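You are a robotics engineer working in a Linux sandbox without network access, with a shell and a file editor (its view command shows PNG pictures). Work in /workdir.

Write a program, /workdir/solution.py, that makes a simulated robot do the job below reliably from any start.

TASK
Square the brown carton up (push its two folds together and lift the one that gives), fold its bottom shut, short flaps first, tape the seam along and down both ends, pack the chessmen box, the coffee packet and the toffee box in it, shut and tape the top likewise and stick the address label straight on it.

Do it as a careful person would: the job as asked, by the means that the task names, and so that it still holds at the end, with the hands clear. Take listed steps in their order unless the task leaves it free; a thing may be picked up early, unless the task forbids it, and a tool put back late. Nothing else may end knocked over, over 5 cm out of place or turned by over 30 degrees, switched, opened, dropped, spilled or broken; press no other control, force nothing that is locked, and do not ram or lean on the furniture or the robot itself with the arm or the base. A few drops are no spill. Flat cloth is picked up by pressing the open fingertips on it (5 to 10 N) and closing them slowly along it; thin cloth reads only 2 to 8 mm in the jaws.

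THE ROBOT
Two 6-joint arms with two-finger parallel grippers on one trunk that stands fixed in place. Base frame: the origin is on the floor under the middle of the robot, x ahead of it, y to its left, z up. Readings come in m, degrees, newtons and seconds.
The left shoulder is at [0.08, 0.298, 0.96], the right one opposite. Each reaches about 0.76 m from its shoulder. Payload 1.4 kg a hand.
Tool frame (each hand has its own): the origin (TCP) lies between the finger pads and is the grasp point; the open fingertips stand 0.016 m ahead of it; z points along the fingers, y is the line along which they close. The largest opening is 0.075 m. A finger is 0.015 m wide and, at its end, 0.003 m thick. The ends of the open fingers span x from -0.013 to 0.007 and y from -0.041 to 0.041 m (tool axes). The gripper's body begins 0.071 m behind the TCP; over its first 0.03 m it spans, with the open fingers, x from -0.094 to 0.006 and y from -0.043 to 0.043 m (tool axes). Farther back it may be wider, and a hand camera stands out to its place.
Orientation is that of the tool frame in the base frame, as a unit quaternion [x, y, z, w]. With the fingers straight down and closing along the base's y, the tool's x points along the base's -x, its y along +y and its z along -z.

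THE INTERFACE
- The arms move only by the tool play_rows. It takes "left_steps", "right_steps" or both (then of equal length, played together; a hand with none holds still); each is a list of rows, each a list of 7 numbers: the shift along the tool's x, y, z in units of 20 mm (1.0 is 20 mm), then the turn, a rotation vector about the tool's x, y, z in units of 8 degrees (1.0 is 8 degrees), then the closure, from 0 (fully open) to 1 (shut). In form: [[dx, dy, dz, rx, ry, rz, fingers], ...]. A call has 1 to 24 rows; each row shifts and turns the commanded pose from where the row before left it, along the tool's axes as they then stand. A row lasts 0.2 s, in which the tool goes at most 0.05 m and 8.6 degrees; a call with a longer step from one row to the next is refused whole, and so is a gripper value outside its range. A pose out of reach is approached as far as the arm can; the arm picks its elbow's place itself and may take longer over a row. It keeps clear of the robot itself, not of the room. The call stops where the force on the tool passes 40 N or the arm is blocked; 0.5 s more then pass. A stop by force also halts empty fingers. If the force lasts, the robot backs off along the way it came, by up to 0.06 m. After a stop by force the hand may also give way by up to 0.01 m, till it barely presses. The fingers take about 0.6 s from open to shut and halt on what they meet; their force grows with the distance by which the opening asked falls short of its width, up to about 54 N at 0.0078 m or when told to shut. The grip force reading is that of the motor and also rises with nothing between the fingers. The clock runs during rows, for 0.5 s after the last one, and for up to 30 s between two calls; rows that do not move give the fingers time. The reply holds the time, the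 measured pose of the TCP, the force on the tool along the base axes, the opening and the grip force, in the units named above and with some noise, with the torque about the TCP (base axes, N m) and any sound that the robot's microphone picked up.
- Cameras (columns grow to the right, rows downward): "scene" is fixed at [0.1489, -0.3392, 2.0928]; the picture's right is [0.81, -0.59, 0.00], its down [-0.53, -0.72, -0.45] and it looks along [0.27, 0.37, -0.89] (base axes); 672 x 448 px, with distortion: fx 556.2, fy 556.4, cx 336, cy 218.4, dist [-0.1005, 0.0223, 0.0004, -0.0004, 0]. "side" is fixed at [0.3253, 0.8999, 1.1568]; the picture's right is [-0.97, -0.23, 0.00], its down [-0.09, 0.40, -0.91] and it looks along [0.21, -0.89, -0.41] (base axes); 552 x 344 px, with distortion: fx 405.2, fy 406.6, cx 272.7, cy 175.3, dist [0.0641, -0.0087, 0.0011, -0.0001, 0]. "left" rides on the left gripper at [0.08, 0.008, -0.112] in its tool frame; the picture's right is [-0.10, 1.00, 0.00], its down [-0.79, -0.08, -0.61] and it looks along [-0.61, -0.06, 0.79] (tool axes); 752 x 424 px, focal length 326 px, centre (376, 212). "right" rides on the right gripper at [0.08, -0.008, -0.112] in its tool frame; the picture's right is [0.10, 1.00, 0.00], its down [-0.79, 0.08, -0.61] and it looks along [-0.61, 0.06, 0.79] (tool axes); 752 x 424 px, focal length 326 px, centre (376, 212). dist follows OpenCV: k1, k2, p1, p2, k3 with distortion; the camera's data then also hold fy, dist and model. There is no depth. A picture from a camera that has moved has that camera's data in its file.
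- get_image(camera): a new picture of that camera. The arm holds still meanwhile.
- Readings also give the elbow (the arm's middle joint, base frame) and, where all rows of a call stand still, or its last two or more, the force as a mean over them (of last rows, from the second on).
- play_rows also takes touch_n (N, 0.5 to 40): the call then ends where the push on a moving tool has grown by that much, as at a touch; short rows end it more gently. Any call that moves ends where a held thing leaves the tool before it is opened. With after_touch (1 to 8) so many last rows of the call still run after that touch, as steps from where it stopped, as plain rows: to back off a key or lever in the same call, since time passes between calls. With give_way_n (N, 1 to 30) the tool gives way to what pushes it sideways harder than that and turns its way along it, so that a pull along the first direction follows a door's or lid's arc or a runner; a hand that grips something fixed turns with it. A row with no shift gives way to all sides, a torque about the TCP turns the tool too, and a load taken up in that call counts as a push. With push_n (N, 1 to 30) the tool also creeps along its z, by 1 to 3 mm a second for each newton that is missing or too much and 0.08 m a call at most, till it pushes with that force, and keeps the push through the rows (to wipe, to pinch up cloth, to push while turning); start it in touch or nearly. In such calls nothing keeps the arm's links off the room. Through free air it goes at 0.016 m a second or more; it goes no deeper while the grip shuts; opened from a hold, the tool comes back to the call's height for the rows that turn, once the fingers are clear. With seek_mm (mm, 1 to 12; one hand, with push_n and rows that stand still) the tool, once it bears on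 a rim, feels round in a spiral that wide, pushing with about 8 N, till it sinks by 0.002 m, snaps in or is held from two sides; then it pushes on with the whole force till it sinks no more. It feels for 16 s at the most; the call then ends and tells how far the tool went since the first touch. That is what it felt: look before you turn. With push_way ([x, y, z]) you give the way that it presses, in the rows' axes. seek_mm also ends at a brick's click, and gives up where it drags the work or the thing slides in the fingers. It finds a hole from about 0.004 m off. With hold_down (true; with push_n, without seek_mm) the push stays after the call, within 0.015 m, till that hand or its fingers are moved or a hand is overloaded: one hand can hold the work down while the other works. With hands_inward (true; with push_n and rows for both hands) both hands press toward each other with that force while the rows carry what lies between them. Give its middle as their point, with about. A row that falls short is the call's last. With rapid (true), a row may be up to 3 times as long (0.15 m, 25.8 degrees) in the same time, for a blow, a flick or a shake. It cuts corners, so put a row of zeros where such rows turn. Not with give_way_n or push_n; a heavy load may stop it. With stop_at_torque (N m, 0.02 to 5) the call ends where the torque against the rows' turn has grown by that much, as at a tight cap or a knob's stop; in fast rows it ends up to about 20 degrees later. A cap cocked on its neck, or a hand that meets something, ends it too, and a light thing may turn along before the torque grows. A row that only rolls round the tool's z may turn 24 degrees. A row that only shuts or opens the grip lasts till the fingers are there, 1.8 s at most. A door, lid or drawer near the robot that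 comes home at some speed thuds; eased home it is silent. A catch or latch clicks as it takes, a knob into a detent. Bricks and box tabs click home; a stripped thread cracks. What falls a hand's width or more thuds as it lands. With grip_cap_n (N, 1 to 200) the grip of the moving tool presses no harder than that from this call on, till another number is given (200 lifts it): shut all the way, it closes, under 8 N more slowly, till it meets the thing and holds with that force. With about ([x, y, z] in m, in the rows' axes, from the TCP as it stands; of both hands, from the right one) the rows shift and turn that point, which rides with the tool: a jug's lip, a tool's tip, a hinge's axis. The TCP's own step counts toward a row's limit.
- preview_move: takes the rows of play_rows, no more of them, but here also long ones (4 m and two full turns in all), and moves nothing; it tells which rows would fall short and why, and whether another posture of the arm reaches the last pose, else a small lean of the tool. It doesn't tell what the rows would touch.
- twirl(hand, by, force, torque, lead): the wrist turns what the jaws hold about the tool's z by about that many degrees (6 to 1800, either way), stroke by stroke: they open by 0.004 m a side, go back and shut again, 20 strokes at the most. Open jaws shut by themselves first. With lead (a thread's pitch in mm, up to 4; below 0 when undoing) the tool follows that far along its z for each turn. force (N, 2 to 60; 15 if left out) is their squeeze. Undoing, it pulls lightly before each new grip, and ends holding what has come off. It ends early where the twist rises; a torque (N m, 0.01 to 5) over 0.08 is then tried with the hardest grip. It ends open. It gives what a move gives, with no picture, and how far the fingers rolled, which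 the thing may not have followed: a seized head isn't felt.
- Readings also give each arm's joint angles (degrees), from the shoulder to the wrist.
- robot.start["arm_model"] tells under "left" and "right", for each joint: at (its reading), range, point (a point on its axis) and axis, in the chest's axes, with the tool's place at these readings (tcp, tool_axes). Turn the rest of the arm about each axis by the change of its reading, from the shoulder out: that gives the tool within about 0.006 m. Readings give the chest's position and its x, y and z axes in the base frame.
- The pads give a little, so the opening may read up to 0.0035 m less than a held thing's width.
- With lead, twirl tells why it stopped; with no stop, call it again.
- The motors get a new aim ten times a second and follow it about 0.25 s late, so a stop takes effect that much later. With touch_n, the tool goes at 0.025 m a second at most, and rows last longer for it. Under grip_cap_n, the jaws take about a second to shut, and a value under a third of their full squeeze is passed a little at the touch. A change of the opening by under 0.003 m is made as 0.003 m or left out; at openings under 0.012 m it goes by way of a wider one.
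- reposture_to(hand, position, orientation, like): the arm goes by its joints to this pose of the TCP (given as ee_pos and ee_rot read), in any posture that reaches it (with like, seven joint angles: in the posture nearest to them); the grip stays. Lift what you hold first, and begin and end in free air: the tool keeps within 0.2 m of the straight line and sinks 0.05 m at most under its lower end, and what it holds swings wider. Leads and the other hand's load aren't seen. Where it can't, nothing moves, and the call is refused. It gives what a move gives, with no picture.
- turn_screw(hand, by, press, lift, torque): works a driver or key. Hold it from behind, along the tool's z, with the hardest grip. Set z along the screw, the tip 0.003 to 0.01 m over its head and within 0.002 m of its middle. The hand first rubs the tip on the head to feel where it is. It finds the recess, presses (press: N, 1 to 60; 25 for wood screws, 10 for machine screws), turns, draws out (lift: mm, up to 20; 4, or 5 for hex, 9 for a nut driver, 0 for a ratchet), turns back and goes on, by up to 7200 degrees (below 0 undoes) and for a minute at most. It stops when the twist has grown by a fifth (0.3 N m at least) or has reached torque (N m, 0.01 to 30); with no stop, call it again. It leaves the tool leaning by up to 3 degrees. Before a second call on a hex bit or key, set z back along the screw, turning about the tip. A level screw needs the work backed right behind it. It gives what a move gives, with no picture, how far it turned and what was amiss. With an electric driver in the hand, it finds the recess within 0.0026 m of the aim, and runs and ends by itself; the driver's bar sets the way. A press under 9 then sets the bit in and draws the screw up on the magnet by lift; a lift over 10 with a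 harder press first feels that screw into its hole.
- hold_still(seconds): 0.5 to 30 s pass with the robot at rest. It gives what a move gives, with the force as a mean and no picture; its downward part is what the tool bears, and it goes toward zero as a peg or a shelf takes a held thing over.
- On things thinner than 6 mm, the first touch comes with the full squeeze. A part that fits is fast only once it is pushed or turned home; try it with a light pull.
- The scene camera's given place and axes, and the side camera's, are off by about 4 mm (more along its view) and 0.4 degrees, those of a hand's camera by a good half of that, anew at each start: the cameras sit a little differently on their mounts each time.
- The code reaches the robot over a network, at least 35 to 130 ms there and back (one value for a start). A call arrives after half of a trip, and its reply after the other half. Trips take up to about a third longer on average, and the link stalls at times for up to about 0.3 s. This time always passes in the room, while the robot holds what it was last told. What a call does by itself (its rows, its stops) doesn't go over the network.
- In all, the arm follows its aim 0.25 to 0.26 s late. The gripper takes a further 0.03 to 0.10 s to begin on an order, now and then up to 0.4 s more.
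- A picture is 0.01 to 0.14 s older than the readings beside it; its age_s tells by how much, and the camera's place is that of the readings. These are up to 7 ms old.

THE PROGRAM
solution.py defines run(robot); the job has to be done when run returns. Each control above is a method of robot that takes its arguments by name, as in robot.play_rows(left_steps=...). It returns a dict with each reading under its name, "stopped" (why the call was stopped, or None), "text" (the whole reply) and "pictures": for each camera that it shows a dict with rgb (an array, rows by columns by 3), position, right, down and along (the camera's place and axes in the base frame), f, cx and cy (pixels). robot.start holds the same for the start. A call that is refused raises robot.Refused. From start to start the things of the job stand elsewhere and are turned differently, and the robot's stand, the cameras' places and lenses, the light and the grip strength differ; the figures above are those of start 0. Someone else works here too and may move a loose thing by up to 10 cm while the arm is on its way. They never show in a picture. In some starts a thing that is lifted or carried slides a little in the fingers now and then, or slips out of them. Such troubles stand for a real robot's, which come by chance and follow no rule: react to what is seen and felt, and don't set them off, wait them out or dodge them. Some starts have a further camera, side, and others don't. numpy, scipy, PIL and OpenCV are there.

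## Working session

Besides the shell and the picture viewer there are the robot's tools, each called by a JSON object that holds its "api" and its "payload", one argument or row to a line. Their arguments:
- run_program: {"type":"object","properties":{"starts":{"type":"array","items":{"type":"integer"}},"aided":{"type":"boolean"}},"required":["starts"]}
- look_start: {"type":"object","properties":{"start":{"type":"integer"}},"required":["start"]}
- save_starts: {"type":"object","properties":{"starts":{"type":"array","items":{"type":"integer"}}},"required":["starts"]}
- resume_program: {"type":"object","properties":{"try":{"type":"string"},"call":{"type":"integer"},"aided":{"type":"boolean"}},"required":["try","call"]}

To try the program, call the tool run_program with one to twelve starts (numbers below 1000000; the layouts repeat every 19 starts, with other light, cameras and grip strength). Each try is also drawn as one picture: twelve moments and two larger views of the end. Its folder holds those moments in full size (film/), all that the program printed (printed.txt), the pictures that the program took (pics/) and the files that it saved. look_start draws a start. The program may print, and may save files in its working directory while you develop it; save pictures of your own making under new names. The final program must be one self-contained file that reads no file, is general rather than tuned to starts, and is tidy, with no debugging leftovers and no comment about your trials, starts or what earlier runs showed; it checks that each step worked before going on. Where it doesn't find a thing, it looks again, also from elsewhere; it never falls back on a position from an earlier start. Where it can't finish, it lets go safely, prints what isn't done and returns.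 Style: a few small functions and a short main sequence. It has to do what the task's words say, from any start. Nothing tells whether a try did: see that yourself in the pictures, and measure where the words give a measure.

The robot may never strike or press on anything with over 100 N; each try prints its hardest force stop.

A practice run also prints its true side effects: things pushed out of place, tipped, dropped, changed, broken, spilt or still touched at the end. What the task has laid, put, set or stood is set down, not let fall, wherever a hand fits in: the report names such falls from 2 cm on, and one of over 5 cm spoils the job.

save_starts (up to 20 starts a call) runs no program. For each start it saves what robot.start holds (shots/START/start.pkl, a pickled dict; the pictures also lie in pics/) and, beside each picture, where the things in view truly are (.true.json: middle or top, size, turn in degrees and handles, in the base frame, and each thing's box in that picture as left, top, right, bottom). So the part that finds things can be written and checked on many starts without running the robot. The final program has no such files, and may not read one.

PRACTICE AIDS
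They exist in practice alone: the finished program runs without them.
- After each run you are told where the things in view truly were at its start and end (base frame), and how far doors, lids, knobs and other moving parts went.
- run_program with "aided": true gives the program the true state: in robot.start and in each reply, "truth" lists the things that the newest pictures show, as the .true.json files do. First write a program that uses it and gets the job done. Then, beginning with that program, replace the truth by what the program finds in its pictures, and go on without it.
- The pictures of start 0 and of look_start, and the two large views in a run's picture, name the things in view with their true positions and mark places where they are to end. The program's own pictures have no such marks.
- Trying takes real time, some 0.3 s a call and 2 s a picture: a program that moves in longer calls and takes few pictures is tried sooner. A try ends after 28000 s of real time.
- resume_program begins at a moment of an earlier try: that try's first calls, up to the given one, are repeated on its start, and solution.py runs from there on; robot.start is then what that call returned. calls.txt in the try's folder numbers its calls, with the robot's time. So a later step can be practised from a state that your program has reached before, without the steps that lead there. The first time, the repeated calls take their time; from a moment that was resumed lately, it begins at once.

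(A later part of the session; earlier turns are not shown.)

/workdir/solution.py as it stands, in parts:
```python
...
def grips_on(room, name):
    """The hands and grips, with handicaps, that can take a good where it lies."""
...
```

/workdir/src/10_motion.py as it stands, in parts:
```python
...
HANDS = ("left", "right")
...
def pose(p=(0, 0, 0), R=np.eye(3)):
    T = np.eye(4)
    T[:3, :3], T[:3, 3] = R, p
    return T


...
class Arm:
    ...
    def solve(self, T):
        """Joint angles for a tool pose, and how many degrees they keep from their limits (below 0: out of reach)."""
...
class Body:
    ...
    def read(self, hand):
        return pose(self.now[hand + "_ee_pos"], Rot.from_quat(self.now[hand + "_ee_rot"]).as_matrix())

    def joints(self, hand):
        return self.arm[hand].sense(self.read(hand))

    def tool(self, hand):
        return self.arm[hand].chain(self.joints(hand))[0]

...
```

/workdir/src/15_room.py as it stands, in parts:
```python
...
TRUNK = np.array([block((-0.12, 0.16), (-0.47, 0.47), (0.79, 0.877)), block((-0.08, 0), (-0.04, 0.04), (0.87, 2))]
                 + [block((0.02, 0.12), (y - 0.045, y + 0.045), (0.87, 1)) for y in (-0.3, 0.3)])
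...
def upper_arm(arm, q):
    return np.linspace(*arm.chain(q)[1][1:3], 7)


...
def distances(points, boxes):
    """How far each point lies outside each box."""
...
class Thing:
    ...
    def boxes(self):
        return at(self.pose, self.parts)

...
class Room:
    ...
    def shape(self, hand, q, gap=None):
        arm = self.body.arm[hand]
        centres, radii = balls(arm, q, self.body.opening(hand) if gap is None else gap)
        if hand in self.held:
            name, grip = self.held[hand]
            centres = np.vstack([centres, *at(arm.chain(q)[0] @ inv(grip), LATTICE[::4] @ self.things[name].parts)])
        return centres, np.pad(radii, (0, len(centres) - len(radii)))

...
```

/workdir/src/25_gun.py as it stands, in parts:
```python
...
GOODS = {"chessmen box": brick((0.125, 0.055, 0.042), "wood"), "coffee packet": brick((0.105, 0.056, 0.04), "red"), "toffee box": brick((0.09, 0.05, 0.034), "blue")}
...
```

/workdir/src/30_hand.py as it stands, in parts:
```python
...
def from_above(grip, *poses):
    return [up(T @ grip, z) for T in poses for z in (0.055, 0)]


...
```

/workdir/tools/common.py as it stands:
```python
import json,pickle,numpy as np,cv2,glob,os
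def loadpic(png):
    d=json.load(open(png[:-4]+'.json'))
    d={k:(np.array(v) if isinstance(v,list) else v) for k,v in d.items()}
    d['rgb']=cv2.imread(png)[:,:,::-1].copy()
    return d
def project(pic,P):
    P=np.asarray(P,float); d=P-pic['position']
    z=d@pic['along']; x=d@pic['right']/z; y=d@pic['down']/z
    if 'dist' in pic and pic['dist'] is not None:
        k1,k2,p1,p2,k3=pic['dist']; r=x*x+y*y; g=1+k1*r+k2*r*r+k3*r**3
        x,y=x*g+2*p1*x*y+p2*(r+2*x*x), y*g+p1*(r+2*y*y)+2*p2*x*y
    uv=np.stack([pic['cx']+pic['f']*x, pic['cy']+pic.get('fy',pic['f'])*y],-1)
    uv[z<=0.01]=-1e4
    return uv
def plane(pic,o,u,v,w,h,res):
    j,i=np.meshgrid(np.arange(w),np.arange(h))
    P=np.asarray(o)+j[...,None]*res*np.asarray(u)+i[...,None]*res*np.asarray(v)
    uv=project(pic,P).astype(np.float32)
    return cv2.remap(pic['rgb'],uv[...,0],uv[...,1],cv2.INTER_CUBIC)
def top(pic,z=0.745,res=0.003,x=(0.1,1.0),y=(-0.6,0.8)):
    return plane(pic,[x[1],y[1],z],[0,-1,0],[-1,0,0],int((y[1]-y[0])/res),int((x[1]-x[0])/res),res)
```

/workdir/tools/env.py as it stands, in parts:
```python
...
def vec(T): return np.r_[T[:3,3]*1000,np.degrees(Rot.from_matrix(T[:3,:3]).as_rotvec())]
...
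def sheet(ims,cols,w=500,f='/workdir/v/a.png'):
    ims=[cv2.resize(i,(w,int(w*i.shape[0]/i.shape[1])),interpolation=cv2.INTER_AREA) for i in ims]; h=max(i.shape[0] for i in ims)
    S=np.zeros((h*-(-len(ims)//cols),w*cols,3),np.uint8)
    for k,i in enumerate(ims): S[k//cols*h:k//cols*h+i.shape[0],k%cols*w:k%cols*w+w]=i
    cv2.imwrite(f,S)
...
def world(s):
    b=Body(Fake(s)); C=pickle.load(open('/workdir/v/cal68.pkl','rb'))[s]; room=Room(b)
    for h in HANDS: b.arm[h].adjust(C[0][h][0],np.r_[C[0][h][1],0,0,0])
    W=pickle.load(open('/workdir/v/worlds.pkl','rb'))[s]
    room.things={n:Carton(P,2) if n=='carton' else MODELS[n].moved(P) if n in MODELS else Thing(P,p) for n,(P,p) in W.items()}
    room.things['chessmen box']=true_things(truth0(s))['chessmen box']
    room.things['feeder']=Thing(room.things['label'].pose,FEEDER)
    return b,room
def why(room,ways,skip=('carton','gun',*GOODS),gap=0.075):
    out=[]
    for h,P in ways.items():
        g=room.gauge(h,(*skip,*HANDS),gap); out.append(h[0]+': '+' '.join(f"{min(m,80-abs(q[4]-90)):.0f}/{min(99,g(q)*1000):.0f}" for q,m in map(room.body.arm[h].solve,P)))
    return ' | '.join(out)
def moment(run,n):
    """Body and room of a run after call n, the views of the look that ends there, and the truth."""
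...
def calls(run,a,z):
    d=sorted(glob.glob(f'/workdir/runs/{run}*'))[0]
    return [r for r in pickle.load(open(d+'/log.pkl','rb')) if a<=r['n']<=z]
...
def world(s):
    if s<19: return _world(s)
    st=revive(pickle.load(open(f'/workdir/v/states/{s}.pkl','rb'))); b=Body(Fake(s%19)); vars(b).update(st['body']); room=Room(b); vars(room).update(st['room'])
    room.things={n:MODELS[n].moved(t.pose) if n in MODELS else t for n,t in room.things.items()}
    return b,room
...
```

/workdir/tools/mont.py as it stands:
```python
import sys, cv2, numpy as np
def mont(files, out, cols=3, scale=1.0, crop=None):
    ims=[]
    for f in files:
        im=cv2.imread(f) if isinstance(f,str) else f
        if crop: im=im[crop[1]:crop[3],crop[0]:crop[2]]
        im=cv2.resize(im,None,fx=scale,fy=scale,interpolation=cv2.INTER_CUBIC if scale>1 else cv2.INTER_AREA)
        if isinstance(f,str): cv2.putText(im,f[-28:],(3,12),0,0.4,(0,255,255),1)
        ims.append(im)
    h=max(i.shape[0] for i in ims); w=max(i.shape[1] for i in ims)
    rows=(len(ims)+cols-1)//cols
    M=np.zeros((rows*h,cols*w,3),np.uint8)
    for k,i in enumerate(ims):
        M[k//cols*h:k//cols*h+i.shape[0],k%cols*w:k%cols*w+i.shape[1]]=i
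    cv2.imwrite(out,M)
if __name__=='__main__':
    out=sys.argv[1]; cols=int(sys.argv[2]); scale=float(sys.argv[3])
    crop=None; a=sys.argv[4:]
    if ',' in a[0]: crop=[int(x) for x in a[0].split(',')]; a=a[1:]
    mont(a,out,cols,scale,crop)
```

```bash
cd /workdir; cat > exp/t170.py <<'EOF'
exec(open('/workdir/tools/env.py').read())
np.set_printoptions(precision=3,suppress=True,linewidth=200)
for r in calls('111_start170',404,420):
    print(r['n'],r['name'],len(r['args'].get('right_steps',[])) if 'args' in r else '', r.get('stopped'), np.array(r.get('right_ee_pos',[])), r.get('right_joint angles'), r.get('right_ft_force'), r.get('right_elbow'))
EOF
python3 exp/t170.py; grep -n "413\|blocked" runs/111_start170/printed.txt | head; sed -n 405,416p runs/111_start170/calls.txt | cut -c1-250
```

```text
404 get_image 0 None [] None None None
405 get_image 0 None [] None None None
406 play_rows 0 None [ 0.317 -0.207  1.089] [11.2, -21.5, 0.0, 103.0, 66.3, 62.3, -67.6] [-1.8, 0.1, -2.7] [-0.0149, -0.3149, 1.2059]
407 play_rows 0 None [ 0.317 -0.206  1.089] [11.2, -21.3, 0.0, 102.8, 66.6, 62.1, -67.6] [-1.8, 0.9, -1.7] [-0.0139, -0.315, 1.206]
408 play_rows 0 None [ 0.647 -0.046  0.84 ] [16.0, 69.1, 0.0, 39.7, 34.0, 48.5, -57.4] [-12.9, -1.4, 1.0] [0.316, -0.226, 1.0542]
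409 get_image 0 None [] None None None
410 get_image 0 None [] None None None
411 get_image 0 None [] None None None
412 get_image 0 None [] None None None
413 play_rows 0 stopped in row 5 (right hand): the arm was blocked (hand on something outside); the commanded pose is now the measured one [ 0.664 -0.037  0.807] [15.6, 79.9, 0.0, 27.6, 32.8, 45.3, -57.6] [-38.1, -8.7, -1.6] [0.3299, -0.2251, 1.006]
414 play_rows 0 None [ 0.661 -0.038  0.801] [15.6, 79.9, 0.0, 28.5, 32.9, 45.3, -57.6] [7.9, 1.5, -1.3] [0.3299, -0.2251, 1.006]
415 play_rows 0 None [ 0.661 -0.038  0.801] [15.6, 79.9, 0.0, 28.5, 32.9, 45.3, -57.6] [8.2, 1.5, -1.9] [0.3299, -0.2251, 1.006]
416 reposture_to 0 None [ 0.661 -0.038  0.801] [15.6, 79.9, 0.0, 28.5, 32.9, 45.3, -57.6] [6.9, 2.1, -1.2] [0.3299, -0.2251, 1.006]
417 play_rows 0 None [ 0.661 -0.038  0.801] [15.6, 79.9, 0.0, 28.5, 32.9, 45.3, -57.6] [6.6, 1.5, -1.6] [0.3299, -0.2251, 1.006]
418 play_rows 0 None [ 0.645 -0.056  0.869] [15.0, 66.5, 0.0, 38.3, 38.6, 47.4, -59.0] [1.2, 0.1, -2.0] [0.3129, -0.2321, 1.0651]
419 reposture_to 0 None [ 0.649 -0.054  0.882] [15.0, 65.8, 0.0, 37.5, 38.4, 47.4, -59.0] [9.2, 1.7, 0.5] [0.312, -0.2319, 1.068]
420 play_rows 0 None [ 0.316 -0.203  1.093] [12.1, -21.2, 0.0, 101.8, 66.9, 62.7, -66.6] [1.9, 0.7, 2.5] [-0.0139, -0.3161, 1.2062]
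13:  see #104 carton met=1.02/1 [0.413 0.176 0.747] yaw=-103.2 z=0.00 a=2 un=[0 0 0 0] ov=[0 0 0 0] err=[-7  0  0] -0.1 a0
30:  see #165 carton met=1.01/5 [0.413 0.132 0.818] yaw=-93.0 z=0.00 a=92 un=[0 0 0 0] ov=[0 0 0 0] err=[-6  0  0] -0.4 a-0
32:  see #170 carton met=1.01/1 [0.413 0.132 0.818] yaw=-93.0 z=0.00 a=92 un=[0 0 0 0] ov=[0 1 0 1] err=[-6  0  0] -0.4 a-0
34:  see #175 carton met=1.00/1 [0.413 0.131 0.818] yaw=-92.9 z=0.00 a=93 un=[0 0 0 0] ov=[0 1 0 1] err=[-6  0  0] -0.3 a0
104:   stop: stopped in row 5 (right hand): the arm was blocked (hand on something 
105:Trouble: stopped in row 5 (right hand): the arm was blocked (hand on something outside); the commanded pose is now the measured one
106:   at pack/shift/pick/move/play #413 [75.0, 75.0] snap
405 682.5 s get_image
406 685.8 s play_rows
407 687.1 s play_rows
408 691.8 s play_rows
409 691.8 s get_image
410 691.9 s get_image
411 692.0 s get_image
412 692.2 s get_image
413 694.3 s play_rows
414 695.6 s play_rows
415 696.3 s play_rows
416 697.1 s reposture_to
```

```bash
cd /workdir; cat > exp/t170.py <<'EOF'
exec(open('/workdir/tools/env.py').read())
np.set_printoptions(precision=3,suppress=True,linewidth=200)
b,room,V,T=moment('111_start170',412)
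print(b.arm['right'].range, b.arm['right'].offset)
for r in calls('111_start170',408,414):
    print({k:v for k,v in r.items() if k not in('truth','args','text','pictures')})
    if r['n']==413: print(r['text']); print(np.array(r['args']['right_steps']))
import glob
mx=[]
for d in sorted(glob.glob('/workdir/runs/1[01]*')):
    try: L=pickle.load(open(d+'/log.pkl','rb'))
    except Exception: continue
    for h in HANDS:
        q=[(r[h+'_joint angles'][1],r['n'],r[h+'_joint angles'][3]) for r in L if h+'_joint angles' in r]
        mx.append((max(q),os.path.basename(d),h))
for m in sorted(mx)[-25:]: print(m)
EOF
python3 exp/t170.py
```

```text
[[-148.  173.]
 [ -88.  118.]
 [   2.  175.]
 [ -88.   88.]
 [   2.  178.]
 [-118.  118.]] [-0.133  0.088 -0.227  4.31  -0.738 -2.685]
{'n': 408, 'name': 'play_rows', 'stopped': None, 'time': 691.8, 'left_ee_pos': [0.3215, 0.3517, 1.0302], 'left_ee_rot': [0.576, 0.766, -0.056, 0.279], 'left_ft_force': [0.8, 0.2, -0.1], 'left_torque': [-0.02, 0.01, -0.04], 'left_opening': 0.075, 'left_gripper_force': 0.0, 'left_joint angles': [-21.4, -13.1, 0.0, 106.3, 74.1, 59.2, -91.9], 'left_elbow': [0.023, 0.2851, 1.217], 'right_ee_pos': [0.6469, -0.0457, 0.8404], 'right_ee_rot': [-0.62, 0.643, 0.208, 0.399], 'right_ft_force': [-12.9, -1.4, 1.0], 'right_torque': [-0.05, -0.06, -0.07], 'right_opening': 0.075, 'right_gripper_force': 0.1, 'right_joint angles': [16.0, 69.1, 0.0, 39.7, 34.0, 48.5, -57.4], 'right_elbow': [0.316, -0.226, 1.0542], "right joints allow a turn about the tool's z of": [10.0, -60.0], 'chest position': [0.0, -0.0, 0.96], 'chest axes': [[1.0, 0.0, 0.0], [0.0, 1.0, 0.0], [0.0, 0.0, 1.0]]}
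{'n': 409, 'name': 'get_image', 'stopped': None, 'taken': ''}
{'n': 410, 'name': 'get_image', 'stopped': None, 'taken': ''}
{'n': 411, 'name': 'get_image', 'stopped': None, 'taken': ''}
{'n': 412, 'name': 'get_image', 'stopped': None, 'taken': ''}
{'n': 413, 'name': 'play_rows', 'stopped': 'stopped in row 5 (right hand): the arm was blocked (hand on something outside); the commanded pose is now the measured one', 'time': 694.3, 'left_ee_pos': [0.3215, 0.3517, 1.0302], 'left_ee_rot': [0.576, 0.766, -0.056, 0.279], 'left_ft_force': [0.5, -0.5, 0.0], 'left_torque': [0.02, 0.0, 0.03], 'left_opening': 0.075, 'left_gripper_force': 0.1, 'left_joint angles': [-21.4, -13.1, 0.0, 106.3, 74.1, 59.2, -91.9], 'left_elbow': [0.023, 0.2851, 1.217], 'right_ee_pos': [0.6644, -0.0374, 0.8069], 'right_ee_rot': [0.622, -0.621, -0.222, -0.422], 'right_ft_force': [-38.1, -8.7, -1.6], 'right_torque': [0.06, -0.05, 0.06], 'right_opening': 0.075, 'right_gripper_force': 0.0, 'right_joint angles': [15.6, 79.9, 0.0, 27.6, 32.8, 45.3, -57.6], 'right_elbow': [0.3299, -0.2251, 1.006], "right joints allow a turn about the tool's z of": [0.0, -60.0], 'chest position': [0.0, -0.0, 0.96], 'chest axes': [[1.0, 0.0, 0.0], [0.0, 1.0, 0.0], [0.0, 0.0, 1.0]], 'stops so far': 1, 'stopped in row 5 (right hand)': 'the arm was blocked (hand on something outside); the commanded pose is now the measured one'}Traceback (most recent call last):
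  File "/workdir/exp/t170.py", line 7, in <module>
    if r['n']==413: print(r['text']); print(np.array(r['args']['right_steps']))
                          ~^^^^^^^^
KeyError: 'text'
```

```bash
cd /workdir; cat > exp/t170.py <<'EOF'
exec(open('/workdir/tools/env.py').read())
np.set_printoptions(precision=3,suppress=True,linewidth=200)
b,room,V,T=moment('111_start170',412)
arm=b.arm['right']; print('crook',np.degrees(arm.crook))
for n in GOODS:
    if n in room.things: print(n,vec(room.things[n].pose),T[n]['centre'],T[n]['yaw'])
r=calls('111_start170',413,413)[0]; print(np.array(r['args']['right_steps']))
b.now=r; q=b.joints('right'); print(q, vec(b.tool('right')))
c,rad=room.shape('right',q,0.075)
for n,t in room.things.items():
    d=distances(c,t.boxes()).min(1)-rad; print(n,d.argmin(),d.min(),c[d.argmin()])
print(distances(upper_arm(arm,q),TRUNK).min())
good=room.things['coffee packet']
for h,g,cst in sorted(grips_on(room,'coffee packet'),key=lambda g:g[2]): print(h,cst,vec(g),arm.solve(good.pose@g),why(room,{h:from_above(g,good.pose)},skip=('coffee packet',)))
ims=[cv2.imread(v.file) for v in V]; sheet(ims,2,700)
import glob
mx=[]
for d in sorted(glob.glob('/workdir/runs/1[01]*')):
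    try: L=pickle.load(open(d+'/log.pkl','rb'))
    except Exception: continue
    for h in HANDS:
        q=[(r[h+'_joint angles'][3],r['n'],r[h+'_joint angles'][1],bool(r['stopped'])) for r in L if h+'_joint angles' in r]
        mx.append((min(q),os.path.basename(d),h))
for m in sorted(mx)[:25]: print(m)
EOF
python3 exp/t170.py
```

```text
crook 13.768355747654178
coffee packet [653.608 -44.207 760.      0.      0.    -95.188] [0.654, -0.047, 0.76] 84.0
toffee box [ 584.48  -147.437  757.      -0.      -0.      51.92 ] [0.59, -0.15, 0.757] -128.0Traceback (most recent call last):
  File "/workdir/exp/t170.py", line 7, in <module>
    r=calls('111_start170',413,413)[0]; print(np.array(r['args']['right_steps']))
                                                       ~~~~~~~~~^^^^^^^^^^^^^^^
KeyError: 'right_steps'
```

```bash
cd /workdir; sed -i "s/; print(np.array(r\['args'\]\['right_steps'\]))/; print(r['args'])/" exp/t170.py; python3 exp/t170.py
```

```text
crook 13.768355747654178
coffee packet [653.608 -44.207 760.      0.      0.    -95.188] [0.654, -0.047, 0.76] 84.0
toffee box [ 584.48  -147.437  757.      -0.      -0.      51.92 ] [0.59, -0.15, 0.757] -128.0
{}
[ 15.432  80.352  28.443  36.948  44.593 -60.241] [661.592 -40.625 786.63  -91.728  90.879  34.282]
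carton 83 0.2559742872484396 [ 0.595 -0.032  0.876]
table 30 0.024696997553992538 [ 0.627 -0.029  0.766]
leaflet 28 0.07814382589136006 [ 0.703 -0.036  0.782]
gun 31 0.5521135307250666 [ 0.626 -0.024  0.773]
label 93 0.14956682188465825 [ 0.342 -0.224  0.999]
feeder 19 0.12185018222258133 [ 0.614 -0.101  0.834]
coffee packet 30 -0.00150174678017167 [ 0.627 -0.029  0.766]
toffee box 78 0.0334276313226142 [ 0.603 -0.08   0.813]
-0.02901770116401712
right 0.8583333333333334 [  27.5     -0.       6.5   -154.818   -6.316   72.193] (array([ 13.421,  77.25 ,  36.766,  37.367,  46.318, -64.237]), np.float64(9.67200366021746)) r: 4/46 10/4Traceback (most recent call last):
  File "/workdir/exp/t170.py", line 23, in <module>
    mx.append((min(q),os.path.basename(d),h))
               ~~~^^^
ValueError: min() iterable argument is empty
```

```bash
cd /workdir; cat src/70_places.py src/80_main.py; cat tools/dryall.sh; ls v/states | tr '\n' ' '
```

```text
def reserve(room, name, ideal, spans, poses, skip, yaws=(0,), overhang=0.05):
    """Choose a place near the ideal one where this footprint has room and the hands reach these poses(place)."""
    ways = poses(np.eye(4))
    places = [pose(ideal[:3, 3]) @ T @ pose(R=ideal[:3, :3]) for T in grid(range(-5, 11), range(-7, 14), yaws)]
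    options = [({h: T @ w for h, w in ways.items()}, 1.5 * effort(T, ideal), footprint(T, *spans)) for T in places]
    room.places[name] = require(room.choose(options, skip, 0.075, lambda place: room.spare(place, skip, overhang) > 0.01), f"there is no {name} place")
    print("place", name, room.places[name].pose[:2, 3], round(heading(room.places[name].pose)), room.ease)  # dbg
    return room.places[name].pose


def working_poses(T):
    ways = dict(left=[], right=[at_ends(set_on(Carton(T), T).pose, away=0.025)[1].T])
    for c in (set_on(Carton(T), T), set_on(Carton(T, under=SHUT), T)):
        ways["left"] += [on_far_flap(c, 8).T, on_left_flap(c, -20).T, *roller_approach(c), roller(c, TAPING, -0.1, RADIUS, 72).T, roller(c, TAPING, END + 0.04, -0.04, 55).T,
                         roller(c, TAPING, END + 0.012, RADIUS, 45).T]
        ways["right"] += [astride(c, 100).T, holder(c, -0.02), *sidestep(c)]
    return ways


def lying_poses(T):
    lying = set_on(Carton(T), T @ spun(X, 90))
    left, right = at_ends(lying.pose, away=0.025)
    return dict(left=[left.T], right=[right.T, *scoop(lying.renamed(turn(Z, -90) @ LYING))])


def packing_poses(T):
    c = set_on(Carton(T, under=SHUT), T)
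    return dict(left=[lowered(c, GOODS["chessmen box"], *p) for p in ((0, 0.21), (0, 0.14), (ACROSS[0], 0), (ACROSS[1], 0))], right=[c.flap(0) @ HOLD])


def plan_places(b, room):
    """Decide where the carton is squared, shut, laid on its side and packed."""
    loose = ("carton", "gun", *(name for name in GOODS if grips_on(room, name)))
    work = reserve(room, "work", pose((0.4, 0.13, 0), turn(Z, 48)), [((-0.12, 0.12), (-0.085, 0.085)), ((-0.175, 0.175), (-0.03, 0.03))], working_poses, loose, (0, -4))
    reserve(room, "lying", pose(work[:3, 3] + (0.04, -0.02, -TABLE), turn(Z, 103)), [((-0.14, 0.14), (-0.07, 0.13))], lying_poses, loose, (-6, 0, 6, 12), 0.1)
    reserve(room, "packing", pose((-0.02, 0.13, -TABLE)) @ work, [((-0.12, 0.12), (-0.085, 0.085))], packing_poses, loose, overhang=0.07)
    room.places["flat"] = squaring_place(room, loose)[2]


def make_room(b, room):
    """Clear the carton's places, and move goods from where it would later stand in the way of the hands."""
    def aside(ways, good, margin=0.025, least=3):
        later = room.besides(**{"carton": set_on(Carton(np.eye(4), under=SHUT), room.places["packing"].pose), name: good})
        return min(between(good, place.solid()) for place in room.places.values()) > margin and len(ways(later, name)) >= least

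    park_gun(b, room)
    for name in unpacked(room):
        if aside(grips_on, room.things[name], 0.005, 2):
            continue
        if grips_on(room, name):
            require(shift(b, room, name, ANYWHERE, partial(aside, grips_on)) or aside(grips_on, room.things[name], 0, 0), f"there is no place for the {name}")
        elif not aside(touches_on, room.things[name], 0.005, 2):
            fetch(b, room, name, partial(aside, touches_on))


def free_hand(b, room, hand):
    """Put back what is carried, let go of the carton and draw the hand back. Only the label stays in hand."""
    if hand in room.held and b.clamped.get(hand):
        put(b, room, hand, room.things[room.held[hand][0]].pose)
    elif hand in b.clamped or b.closure[hand] == 1 and b.opening(hand) > 0.001:
        let_go(b, room, hand, b.opening(hand) + 0.03)
        b.move(**{hand: back(b.goal[hand].T, 0.04)}, speed=0.08)
    if hand not in room.held:
        rest(b, room, hand)


def free_hands(b, room):
    """Stop pressing and free both hands; one that is stopped backs off and lets the other go first."""
    with suppress(Trouble):
        b.move(**{hand: b.goal[hand].T for hand in HANDS})
    for hand in HANDS * 3:
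        try:
            free_hand(b, room, hand)
        except Trouble as trouble:
            print("Trouble:", trouble)
            T = b.goal[hand].T
            with suppress(Trouble):
                b.move(**{hand: pose((0, 0.03 * b.arm[hand].side, 0.015)) @ T if "other arm" in str(trouble) else back(T, 0.035)}, speed=0.18)
    for hand in HANDS:
        free_hand(b, room, hand)


def review(b, room):
    """See where everything is now."""
    views = look(b)
    for name in [name for name in room.things if name in MODELS and not room.held]:
        guesses = postures(room) if name == "carton" else [room.things[name]]
        if not locate(room, name, views, guesses) and name in ("carton", *room.lost):
            find(b, room, name, *guesses)


def with_room(task):
    def step(b, room):
        make_room(b, room)
        task(b, room)
    return step


def put_gun_back(b, room):
    if effort(room.things["gun"].pose, room.homes["gun"]) > 0.08:
        move_gun(b, room, [room.homes["gun"]])
        rest(b, room, "left")


STEPS = [("find the things", survey), ("plan the work", plan_places), ("lay the carton ready", with_room(slide_flat)), ("square the carton", with_room(square)), ("stand it up", with_room(stand)),
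         ("shut and tape the bottom", with_room(seal)), ("lay the carton on its side", with_room(lay)), ("stand it on its bottom", with_room(stand)),
         *((f"pack the {name}", partial(pack, name=name)) for name in GOODS),
         ("shut and tape the top", with_room(seal)), ("stick the label on", address), ("put the tape gun back", put_gun_back)]


def attempt(b, room, step):
    """Do a step from free hands and a fresh look; if something goes wrong, begin it again."""
    for _ in range(6):
        try:
            if room.places:
                free_hands(b, room)
                review(b, room)
            step(b, room)
            return True
        except (Trouble, b.robot.Refused) as trouble:
            print("Trouble:", trouble)
            troubled(b, room)  # dbg
    return False


def work(b, room, first=0, last=99):
    for k, (text, step) in list(enumerate(STEPS))[first:last + 1]:
        mark(b, room, k, text)
        if not attempt(b, room, step):
            print("Not done:", "; ".join(text for text, _ in STEPS[k:]))
            return attempt(b, room, free_hands)


def run(robot):
    b = Body(robot)
    work(b, Room(b))
#!/bin/bash
cd /workdir; python3 tools/dry.py ${1:-16,0,1,2,3,4} $3 > /tmp/a.txt 2>&1 & python3 tools/dry.py ${2:-5,7,8,11,13,14} $3 > /tmp/b.txt 2>&1; wait; cat /tmp/a.txt /tmp/b.txt | grep -v "put left gun \[\(.*\)\] -> \[\1\]" | grep -v "span\|low way 0\|bring right 0\|label off\|arms=[89](address\|arms=2[01]\|put left gun\|hangs\|rows\|^ *[0-9]* shut and tape .*s arms=1[5-9](tape:[0-9a-z:/]*) *$" | sed 's/chessmen box/chess/; s/coffee packet/coffee/; s/toffee box/toffee/; s/place //; s/ \+/ /g; s/0\././g; s/\[ /[/g; s/put right/R/; s/put left/L/' | tr '\n' ';' | sed 's/#### layout/\n##/g'; echo
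103.pkl 104.pkl 105.pkl 106.pkl 107.pkl 108.pkl 115.pkl 116.pkl 117.pkl 118.pkl 119.pkl 120.pkl 121.pkl 128.pkl 129.pkl 130.pkl 131.pkl 132.pkl 20.pkl 22.pkl 25.pkl 28.pkl 29.pkl 34.pkl 95.pkl 
```

```bash
cd /workdir; cat > exp/marg.py <<'EOF'
exec(open('/workdir/tools/env.py').read())
np.set_printoptions(precision=3,suppress=True,linewidth=200)
for s in [95,103,104,105,106,107,108,115,116,117,118,119,120,121,128,129,130,131,132]:
    b,room=world(s); out=[]
    for n in GOODS:
        good=room.things[n]; G=grips_on(room,n)
        m=sorted([min(b.arm[h].solve(P)[1] for P in from_above(g,good.pose)) for h,g,c in G])[::-1]
        out.append(f"{n[:3]} ({good.pose[0,3]:.2f},{good.pose[1,3]:.2f}) n={len(G)} {np.round(m[:5]).astype(int)}")
    print(s,s%19,' | '.join(out),flush=True)
EOF
time python3 exp/marg.py
```

```text
95 0 che (0.64,-0.04) n=14 [55 54 54 51 33] | cof (0.63,-0.20) n=1 [19] | tof (0.68,0.19) n=2 [42 22]
103 8 che (0.68,-0.23) n=3 [35 22 17] | cof (0.53,-0.28) n=36 [72 71 71 64 63] | tof (0.67,0.06) n=0 []
104 9 che (0.55,-0.14) n=45 [55 38 36 35 35] | cof (0.46,-0.29) n=53 [42 38 37 37 37] | tof (0.57,0.02) n=0 []
105 10 che (0.60,0.18) n=16 [22 21 21 20 20] | cof (0.33,-0.22) n=19 [50 49 47 47 44] | tof (0.60,-0.02) n=1 [30]
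106 11 che (0.77,-0.10) n=0 [] | cof (0.63,-0.19) n=0 [] | tof (0.75,0.07) n=0 []
107 12 che (0.58,-0.14) n=23 [50 47 46 45 45] | cof (0.70,-0.19) n=0 [] | tof (0.70,-0.08) n=0 []
108 13 che (0.43,0.00) n=37 [69 65 65 64 62] | cof (0.56,-0.12) n=21 [71 71 70 70 70] | tof (0.44,-0.17) n=20 [61 59 58 58 56]
115 1 che (0.37,-0.13) n=51 [56 56 53 53 52] | cof (0.60,-0.16) n=20 [46 43 43 39 39] | tof (0.54,0.03) n=7 [64 62 54 45 24]
116 2 che (0.54,-0.16) n=32 [71 71 67 65 63] | cof (0.62,-0.36) n=21 [70 69 69 67 67] | tof (0.59,0.12) n=6 [18 15 14 10  9]
117 3 che (0.49,-0.12) n=38 [70 66 65 62 62] | cof (0.55,-0.25) n=30 [68 68 66 64 63] | tof (0.30,-0.11) n=20 [48 46 42 41 37]
118 4 che (0.47,-0.14) n=23 [63 62 62 58 56] | cof (0.45,-0.26) n=66 [38 34 34 34 33] | tof (0.55,-0.04) n=7 [49 49 31 19 13]
119 5 che (0.57,-0.13) n=15 [67 60 58 48 48] | cof (0.33,-0.34) n=12 [45 45 45 44 43] | tof (0.54,0.00) n=2 [22 14]
120 6 che (0.51,-0.07) n=41 [58 58 53 53 52] | cof (0.55,-0.24) n=14 [55 52 43 41 39] | tof (0.60,0.24) n=13 [38 34 27 21 19]
121 7 che (0.51,-0.30) n=24 [69 66 64 63 60] | cof (0.60,-0.11) n=21 [60 60 54 53 53] | tof (0.47,-0.13) n=25 [66 65 59 59 57]
128 14 che (0.47,-0.15) n=49 [57 50 48 47 46] | cof (0.48,-0.32) n=36 [64 62 58 57 56] | tof (0.51,0.02) n=15 [67 65 64 63 55]
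129 15 che (0.56,-0.09) n=28 [71 70 70 70 70] | cof (0.73,-0.14) n=0 [] | tof (0.62,0.15) n=4 [35 30 15  8]
130 16 che (0.52,-0.23) n=55 [42 40 39 36 35] | cof (0.65,-0.32) n=13 [65 64 61 60 59] | tof (0.60,0.01) n=4 [55 47 28 11]
131 17 che (0.57,-0.09) n=27 [57 49 40 39 26] | cof (0.53,-0.28) n=35 [71 65 63 62 62] | tof (0.61,0.24) n=5 [66 62 56 41 17]
132 18 che (0.67,0.15) n=15 [63 63 63 60 60] | cof (0.68,-0.07) n=0 [] | tof (0.59,-0.14) n=11 [64 63 59 57 56]
real	0m6.482s
user	0m5.750s
sys	0m0.143s
```

```bash
cd /workdir; cat src/40_handle.py src/45_fold.py; cat tools/sub.py
```

```text
HOLD = on_flap(-0.03, 0.055, -52, -1)
TILT = 24


def low_way(room, carton, goal, hands):
    """Poses of the carton on a low way to the goal that clears the other things and along which the hands(pose) reach."""
    def clear(way):
        return min(distances((LATTICE @ carton.moved(T).boxes()).reshape(-1, 3), others).min() for T in way[1:-1]) / 0.025

    others, options = np.concatenate([thing.solid() for name, thing in room.things.items() if name not in ("carton", "table")]), []
    for lift, x, y in product((0.025, 0.06, 0.095), (0, -0.03, 0.03), (0, 0.025, 0.05, -0.025)):
        way = [set_on(carton, pose(np.sin(np.pi * s) ** 0.5 * np.array([x, y, 0])) @ blend(carton.pose, goal, s), lift).pose for s in np.linspace(0, 1, 9)]
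        options.append(({hand: [hands(T)[hand] for T in way] for hand in hands(goal)}, 4 * lift + 2 * np.hypot(x, y), way))
    way = room.choose(options, ("carton",), 0, clear, least=-9)
    print("   low way", next(k for k, o in enumerate(options) if o[2] is way), room.ease)  # dbg
    return way


def hold(b, room, hand="right", side=0, grip=HOLD):
    """Take the carton by an open flap."""
    b.closure[hand] = 0.4
    room.travel(hand, back(room.things["carton"].flap(side) @ grip, 0.06), keep=0.02, rest=1)
    T = confirm(b, room, "carton").flap(side) @ grip
    b.move(**{hand: [back(T, 0.05), T]}, speed=0.08)
    clamp(b, hand, CARD)
    check(b, room, "held")


def release(b, room, hand):
    let_go(b, room, hand, 0.035)
    b.move(**{hand: back(b.goal[hand].T, 0.06)}, rest=1)
    return find(b, room, "carton")


def slide(b, room, goal, force):
    """Slide the carton to a pose by a fingertip of each free hand on its upper face."""
    carton = room.things["carton"]
    top = np.r_[carton.pose[:2, 3], carton.boxes()[..., 2].max()]
    sides = dict(left=0) if room.held else dict(left=0.075, right=-0.075)
    drag(b, room, "carton", goal, {hand: at(inv(carton.pose), top + y * Y) for hand, y in sides.items()}, force)


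def flap_grips(carton, goal):
    """Options for taking the carton all or part of the way to the goal by an open flap."""
    for share, hand, side, skew, facing in product((1, 0.5, 0.25), HANDS, np.flatnonzero(carton.over < 15), (52, 30, 10, -15), (-1, 1)):
        T, grip = blend(carton.pose, goal, share), on_flap(0.03 * facing * (1 - side % 2), 0.055, skew * facing, facing)
        poses = [back(c.flap(side) @ grip, d) for c in (carton, carton.moved(T)) for d in (0.06, 0)]
        yield {hand: poses}, 2 * (1 - share) + side % 2 / 3 + abs(skew - 45) / 200, (hand, side, grip, T)


def bring(b, room, place):
    """Slide the carton to a pose, by one of its flaps if a hand can take one."""
    for _ in range(4):
        carton = room.things["carton"] = room.things["carton"].renamed(place[:3, :3])
        goal = set_on(carton, place).pose
        if effort(goal, carton.pose) < 0.065:
            return
        chosen = room.choose(flap_grips(carton, goal), ("carton",), 0.045)
        if not chosen:
            slide(b, room, goal, 5)
            continue
        hand, side, grip, T = chosen
        print("  bring", hand, side, carton, "->", T[:2, 3].round(3), room.ease)  # dbg
        rest(b, room, HANDS[hand == "left"])
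        hold(b, room, hand, side, grip)
        room.things["carton"] = room.things["carton"].moved(T)
        end = room.things["carton"].flap(side) @ grip
        b.move(**{hand: pose(0.007 * unit((end - b.goal[hand].T)[:3, 3] * (1, 1, 0))) @ end}, speed=0.08)
        release(b, room, hand)
        rest(b, room, hand)


def scoop(lying):
    """The right hand's poses before and on the upper flap of the lying carton."""
    T = lying.flap(2, 0) @ pose(0.065 * Z) @ spun(X, TILT) @ pose(-0.065 * Z) @ HOLD
    return [back(T, 0.06), T]


def stand(b, room):
    """Lift the lying carton by its upper flap and stand it on its far end."""
    room.sealed = False
    if room.things["carton"].stands():
        return
    room.things["carton"] = room.things["carton"].renamed(LYING)
    if not room.choose([({"right": scoop(room.things["carton"])}, 0, True)], ("carton",), 0.05, least=0.1):
        bring(b, room, room.homes["carton"])
    b.closure["right"] = 0.35
    room.travel("right", scoop(room.things["carton"])[0], keep=0.015, rest=1)
    carton = confirm(b, room, "carton")
    edge = carton.flap(0, under=True) @ pose((0, -CARD, FLAP * (carton.under[0] < 45)))
    tipped = [edge @ spun(X, t) @ inv(edge) @ carton.pose for t in np.linspace(0, TILT, 4)]
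    grip, goal = inv(carton.pose) @ carton.flap(2, 0) @ HOLD, set_on(carton, room.places["work"].pose @ spun(Z, 180))
    way = low_way(room, carton.moved(tipped[-1]), goal.pose, lambda T: {"right": T @ grip})
    b.move(right=scoop(carton), speed=0.06)
    b.grip("right", 0.8, 2)
    b.move(right=[tip(at(T @ grip, TIP * Z), b.goal["right"].T[:3, :3]) for T in tipped], speed=0.08)
    clamp(b, "right", CARD)
    room.things["carton"] = goal.renamed(room.places["work"].pose[:3, :3])
    b.move(right=[T @ grip for T in way], speed=0.1, spin=25)
    b.move(right=goal.pose @ grip, speed=0.04)
    check(b, room, "stood")
    release(b, room, "right")
    room.places.pop("flat", None)


def at_ends(T, force=0.0, away=0.0):
    """The left and the right fingertip on the end walls of a carton in this pose."""
    axle, end = np.array([0, 0.035, 0.008]), (LONG / 2 + CARD + 0.002 + away) * X
    pivot = aim(Z, T[:3, 0]) @ turn(X, 40 * T[2, 2] - 15) @ leaning(0, 51) @ turn(Z, -35 * T[2, 2])
    return Step(T @ tip(axle + end, leaning(-90, 70, -26)), -force * T[:3, 0]), Step(tip(at(T, axle - end), pivot), force * T[:3, 0])


def lay(b, room):
    """Take the standing carton between both hands and roll it onto its side: the left one drives, the right one is the pivot."""
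    if not room.things["carton"].stands():
        return
    bring(b, room, room.places["work"].pose)
    b.closure.update(left=1, right=1)
    for hand, step in zip(HANDS, at_ends(room.things["carton"].pose, away=0.025)):
        room.travel(hand, step.T, keep=0.02, rest=1)
    carton = confirm(b, room, "carton")
    goal = set_on(carton, room.places["lying"].pose @ spun(X, 90))
    way = low_way(room, carton, goal.pose, lambda T: {hand: step.T for hand, step in zip(HANDS, at_ends(T))})
    b.pair([at_ends(carton.pose, away=0.02), at_ends(carton.pose), at_ends(carton.pose, 10)], speed=0.04)
    check(b, room, "squeezed")
    room.things["carton"] = goal.renamed(LYING)
    room.homes["carton"] = room.things["carton"].pose
    b.pair([at_ends(T, 10) for T in way], speed=0.1, spin=30)
    check(b, room, "turned")
    b.pair([at_ends(goal.pose, 10), at_ends(goal.pose), at_ends(goal.pose, away=0.025)], speed=0.04)
    rest(b, room, "left")
    find(b, room, "carton")


def pusher(carton, side, fold, along, R, finger=0.0, out=0.058):
    """A fingertip that pushes on the outside of a flap; R is in the carton's axes."""
    flap = carton.flap(side, fold)
    T = tip(at(flap, (along, -CARD - 0.003, out)), carton.pose[:3, :3] @ R, (0.002, finger, TIP - 0.002))
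    return Step(T, (6, 4)[side % 2] * ramp(fold, -1, 10) * flap[:3, 1])


def on_far_flap(carton, fold):
    R = leaning(0, np.interp(fold, (0, 90, 170), (0, 15, 30)), np.interp(fold, (30, 90), (-28, -8)))
    return pusher(carton, 1, fold, np.interp(fold, (32, 52, 90), (-0.053, -0.04, -0.005)), R)


def on_left_flap(carton, fold):
    return pusher(carton, 2, fold, 0.075, leaning(-90, np.interp(fold, (-20, 20), (40, 50))))


def astride(carton, fold):
    """The right hand, open around its long flap, with the inner finger on the near short flap."""
    return pusher(carton, 3, fold, 0.065, HOLD[:3, :3], out=0.05)


def holder(carton, along, aside=-0.005):
    """The right hand's pose with a fingertip on each shut flap."""
    return carton.pose @ tip((along, aside, TOP), leaning(52, 59), (0.007, 0, TIP))


def bracing(step, push, axis):
    """A step of the hand that holds the carton, with most of the other hand's push along an axis taken up."""
    return Step(step.T, step.wrench[:3] - 0.75 * (push.wrench[:3] @ axis) * axis)


def fold_far(b, room):
    """The left hand starts the far short flap in its jaws and then creases it so far in that it stays level."""
    c = room.things["carton"]
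    upright, aside = c.flap(0, 0) @ HOLD, c.flap(0, -12) @ HOLD
    folds = np.linspace(8, (165 if c.under[0] < 45 else 156) + 8 * (c.over[1] > 60), 17)
    if c.over[1] < 25:
        way = [c.flap(1, a) @ on_flap(-0.005, 0.053, 38, 1) for a in np.linspace(c.over[1], 57, 6)]
        b.closure["left"] = 0.3
        room.travel("left", back(way[0], 0.05), keep=0.02)
        b.move(left=way[0], speed=0.08)
        clamp(b, "left", CARD)
        b.move(left=way, right=[blend(upright, aside, s) for s in np.linspace(0, 1, 6)], spin=25)
        b.wait(4)
        c.over[1] = 30
        b.move(left=way[3], right=upright)
        b.grip("left", 0.6, 2)
        b.move(left=back(way[3], 0.05), speed=0.1)
    b.closure["left"] = 1
    way = [on_far_flap(c, a) for a in folds]
    room.travel("left", way[0].T, keep=0.02)
    c.over[1] = 88
    held = [bracing(Step(blend(upright, aside, ramp(a, 80, 120))), push, c.pose[:3, 0]) for a, push in zip(folds, way)]
    for part in (slice(9), slice(9, None)):
        b.move(left=way[part], right=held[part], speed=0.07)
        check(b, room, "flap 1")
        if (b.lag("left") - b.lag("right")) @ c.pose[:3, 0] > 0.02:
            c.over[1] = 16
            b.move(left=way[0].T, right=upright, speed=0.07)
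            raise Trouble("the far short flap jams")
    b.wait(10)
    b.move(left=[way[-3].T, way[-6].T, back(way[-7].T, 0.1)], right=[aside, upright], speed=0.1)


def fold_near(b, room):
    """The left hand creases the near short flap; the right one holds it down until the left long flap lies over it."""
    c = room.things["carton"]
    way = [pusher(c, 3, a, -0.025, leaning(-90, np.interp(a, (30, 90), (45, 27)), np.interp(a, (30, 90), (0, -20)))) for a in range(-20, 101, 10)]
    room.travel("left", up(way[0].T, 0.03), keep=0.02)
    c.over[3] = 55
    b.move(left=way, speed=0.07)
    check(b, room, "flap 3")
    b.move(left=back(way[-3].T, 0.1))
    way = [on_left_flap(c, a) for a in range(-20, 91, 10)]
    room.travel("left", way[0].T, keep=0.02)
    b.closure["right"] = 0.63
    b.move(right=c.flap(0, 0) @ pose(0.012 * Y) @ HOLD, speed=0.03)
    b.move(right=[up(astride(c, 20).T, 0.01), astride(c, 20).T, astride(c, 40).T] + [astride(c, a) for a in range(60, 101, 10)], speed=0.08)
    check(b, room, "astride")
    held = [bracing(astride(c, 100), push, c.pose[:3, 1]) for push in way]
    b.move(left=way[:9], right=held[:9], speed=0.07)
    check(b, room, "started")
    if (b.lag("left") - b.lag("right")) @ c.pose[:3, 1] > 0.028:
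        b.move(left=way[0], right=held[0], speed=0.07)
        raise Trouble("the long flap catches on a short one")
    c.over[2:] = 50, 80
    b.move(left=way[9:], right=held[9:], speed=0.07)
    check(b, room, "flap 2")
    b.move(left=[s.T for s in way[:4:-1]], speed=0.1)


def fold_long(b, room):
    """The left hand presses its long flap down, the right one folds the other and then holds both."""
    c = room.things["carton"]
    way = [pusher(c, 2, a, -0.085, leaning(-95, 55)).T for a in range(30, 91, 15)]
    b.closure["left"] = 1
    room.travel("left", way[0], keep=0.01)
    c.over[1:] = 90
    b.move(left=way + [Step(way[-1], -15 * Z)], speed=0.1)
    check(b, room, "again")
    if c.over[0] < 15:
        way = [c.flap(0, a) @ on_flap(-0.055, 0.053, -58, -1) for a in range(0, 51, 10)]
        b.move(right=[c.flap(0, 0) @ pose(0.012 * Y * (b.closure["right"] < 1)) @ HOLD, way[0]], speed=0.08)
        clamp(b, "right", CARD)
        b.move(right=way, spin=25)
        c.over[0] = 26
        b.move(right=way[3])
        b.grip("right", 0.6, 2)
        b.move(right=pose(0.04 * c.flap(0, 30)[:3, 2]) @ way[3])
    way = [pusher(c, 0, a, np.interp(a, (40, 90), (0.06, 0.07)), leaning(np.interp(a, (20, 90), (25, 52)), 57), finger=-0.039) for a in range(0, 91, 15)]
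    b.closure["right"] = 0
    room.travel("right", up(way[0].T, 0.03), keep=0.008)
    c.over[0] = 90
    b.move(right=way + [Step(holder(c, 0.04), -18 * Z)], speed=0.07)
    b.move(left=back(b.goal["left"].T, 0.08))
    check(b, room, "shut")


def fold(b, room):
    """Fold the standing carton's upper end shut, short flaps first. The right hand stays on it."""
    if room.things["carton"].over.max() < 15:
        bring(b, room, room.places["work"].pose)
    if room.things["carton"].over[0] < 15:
        hold(b, room)
    if room.things["carton"].over[2] < 30:
        fold_far(b, room)
        fold_near(b, room)
    fold_long(b, room)
def sub(p,*pairs):
    p='/workdir/'+p; s=open(p).read()
    for a,b in zip(pairs[::2],pairs[1::2]):
        assert a in s,(p,a); s=s.replace(a,b)
    open(p,'w').write(s)
```

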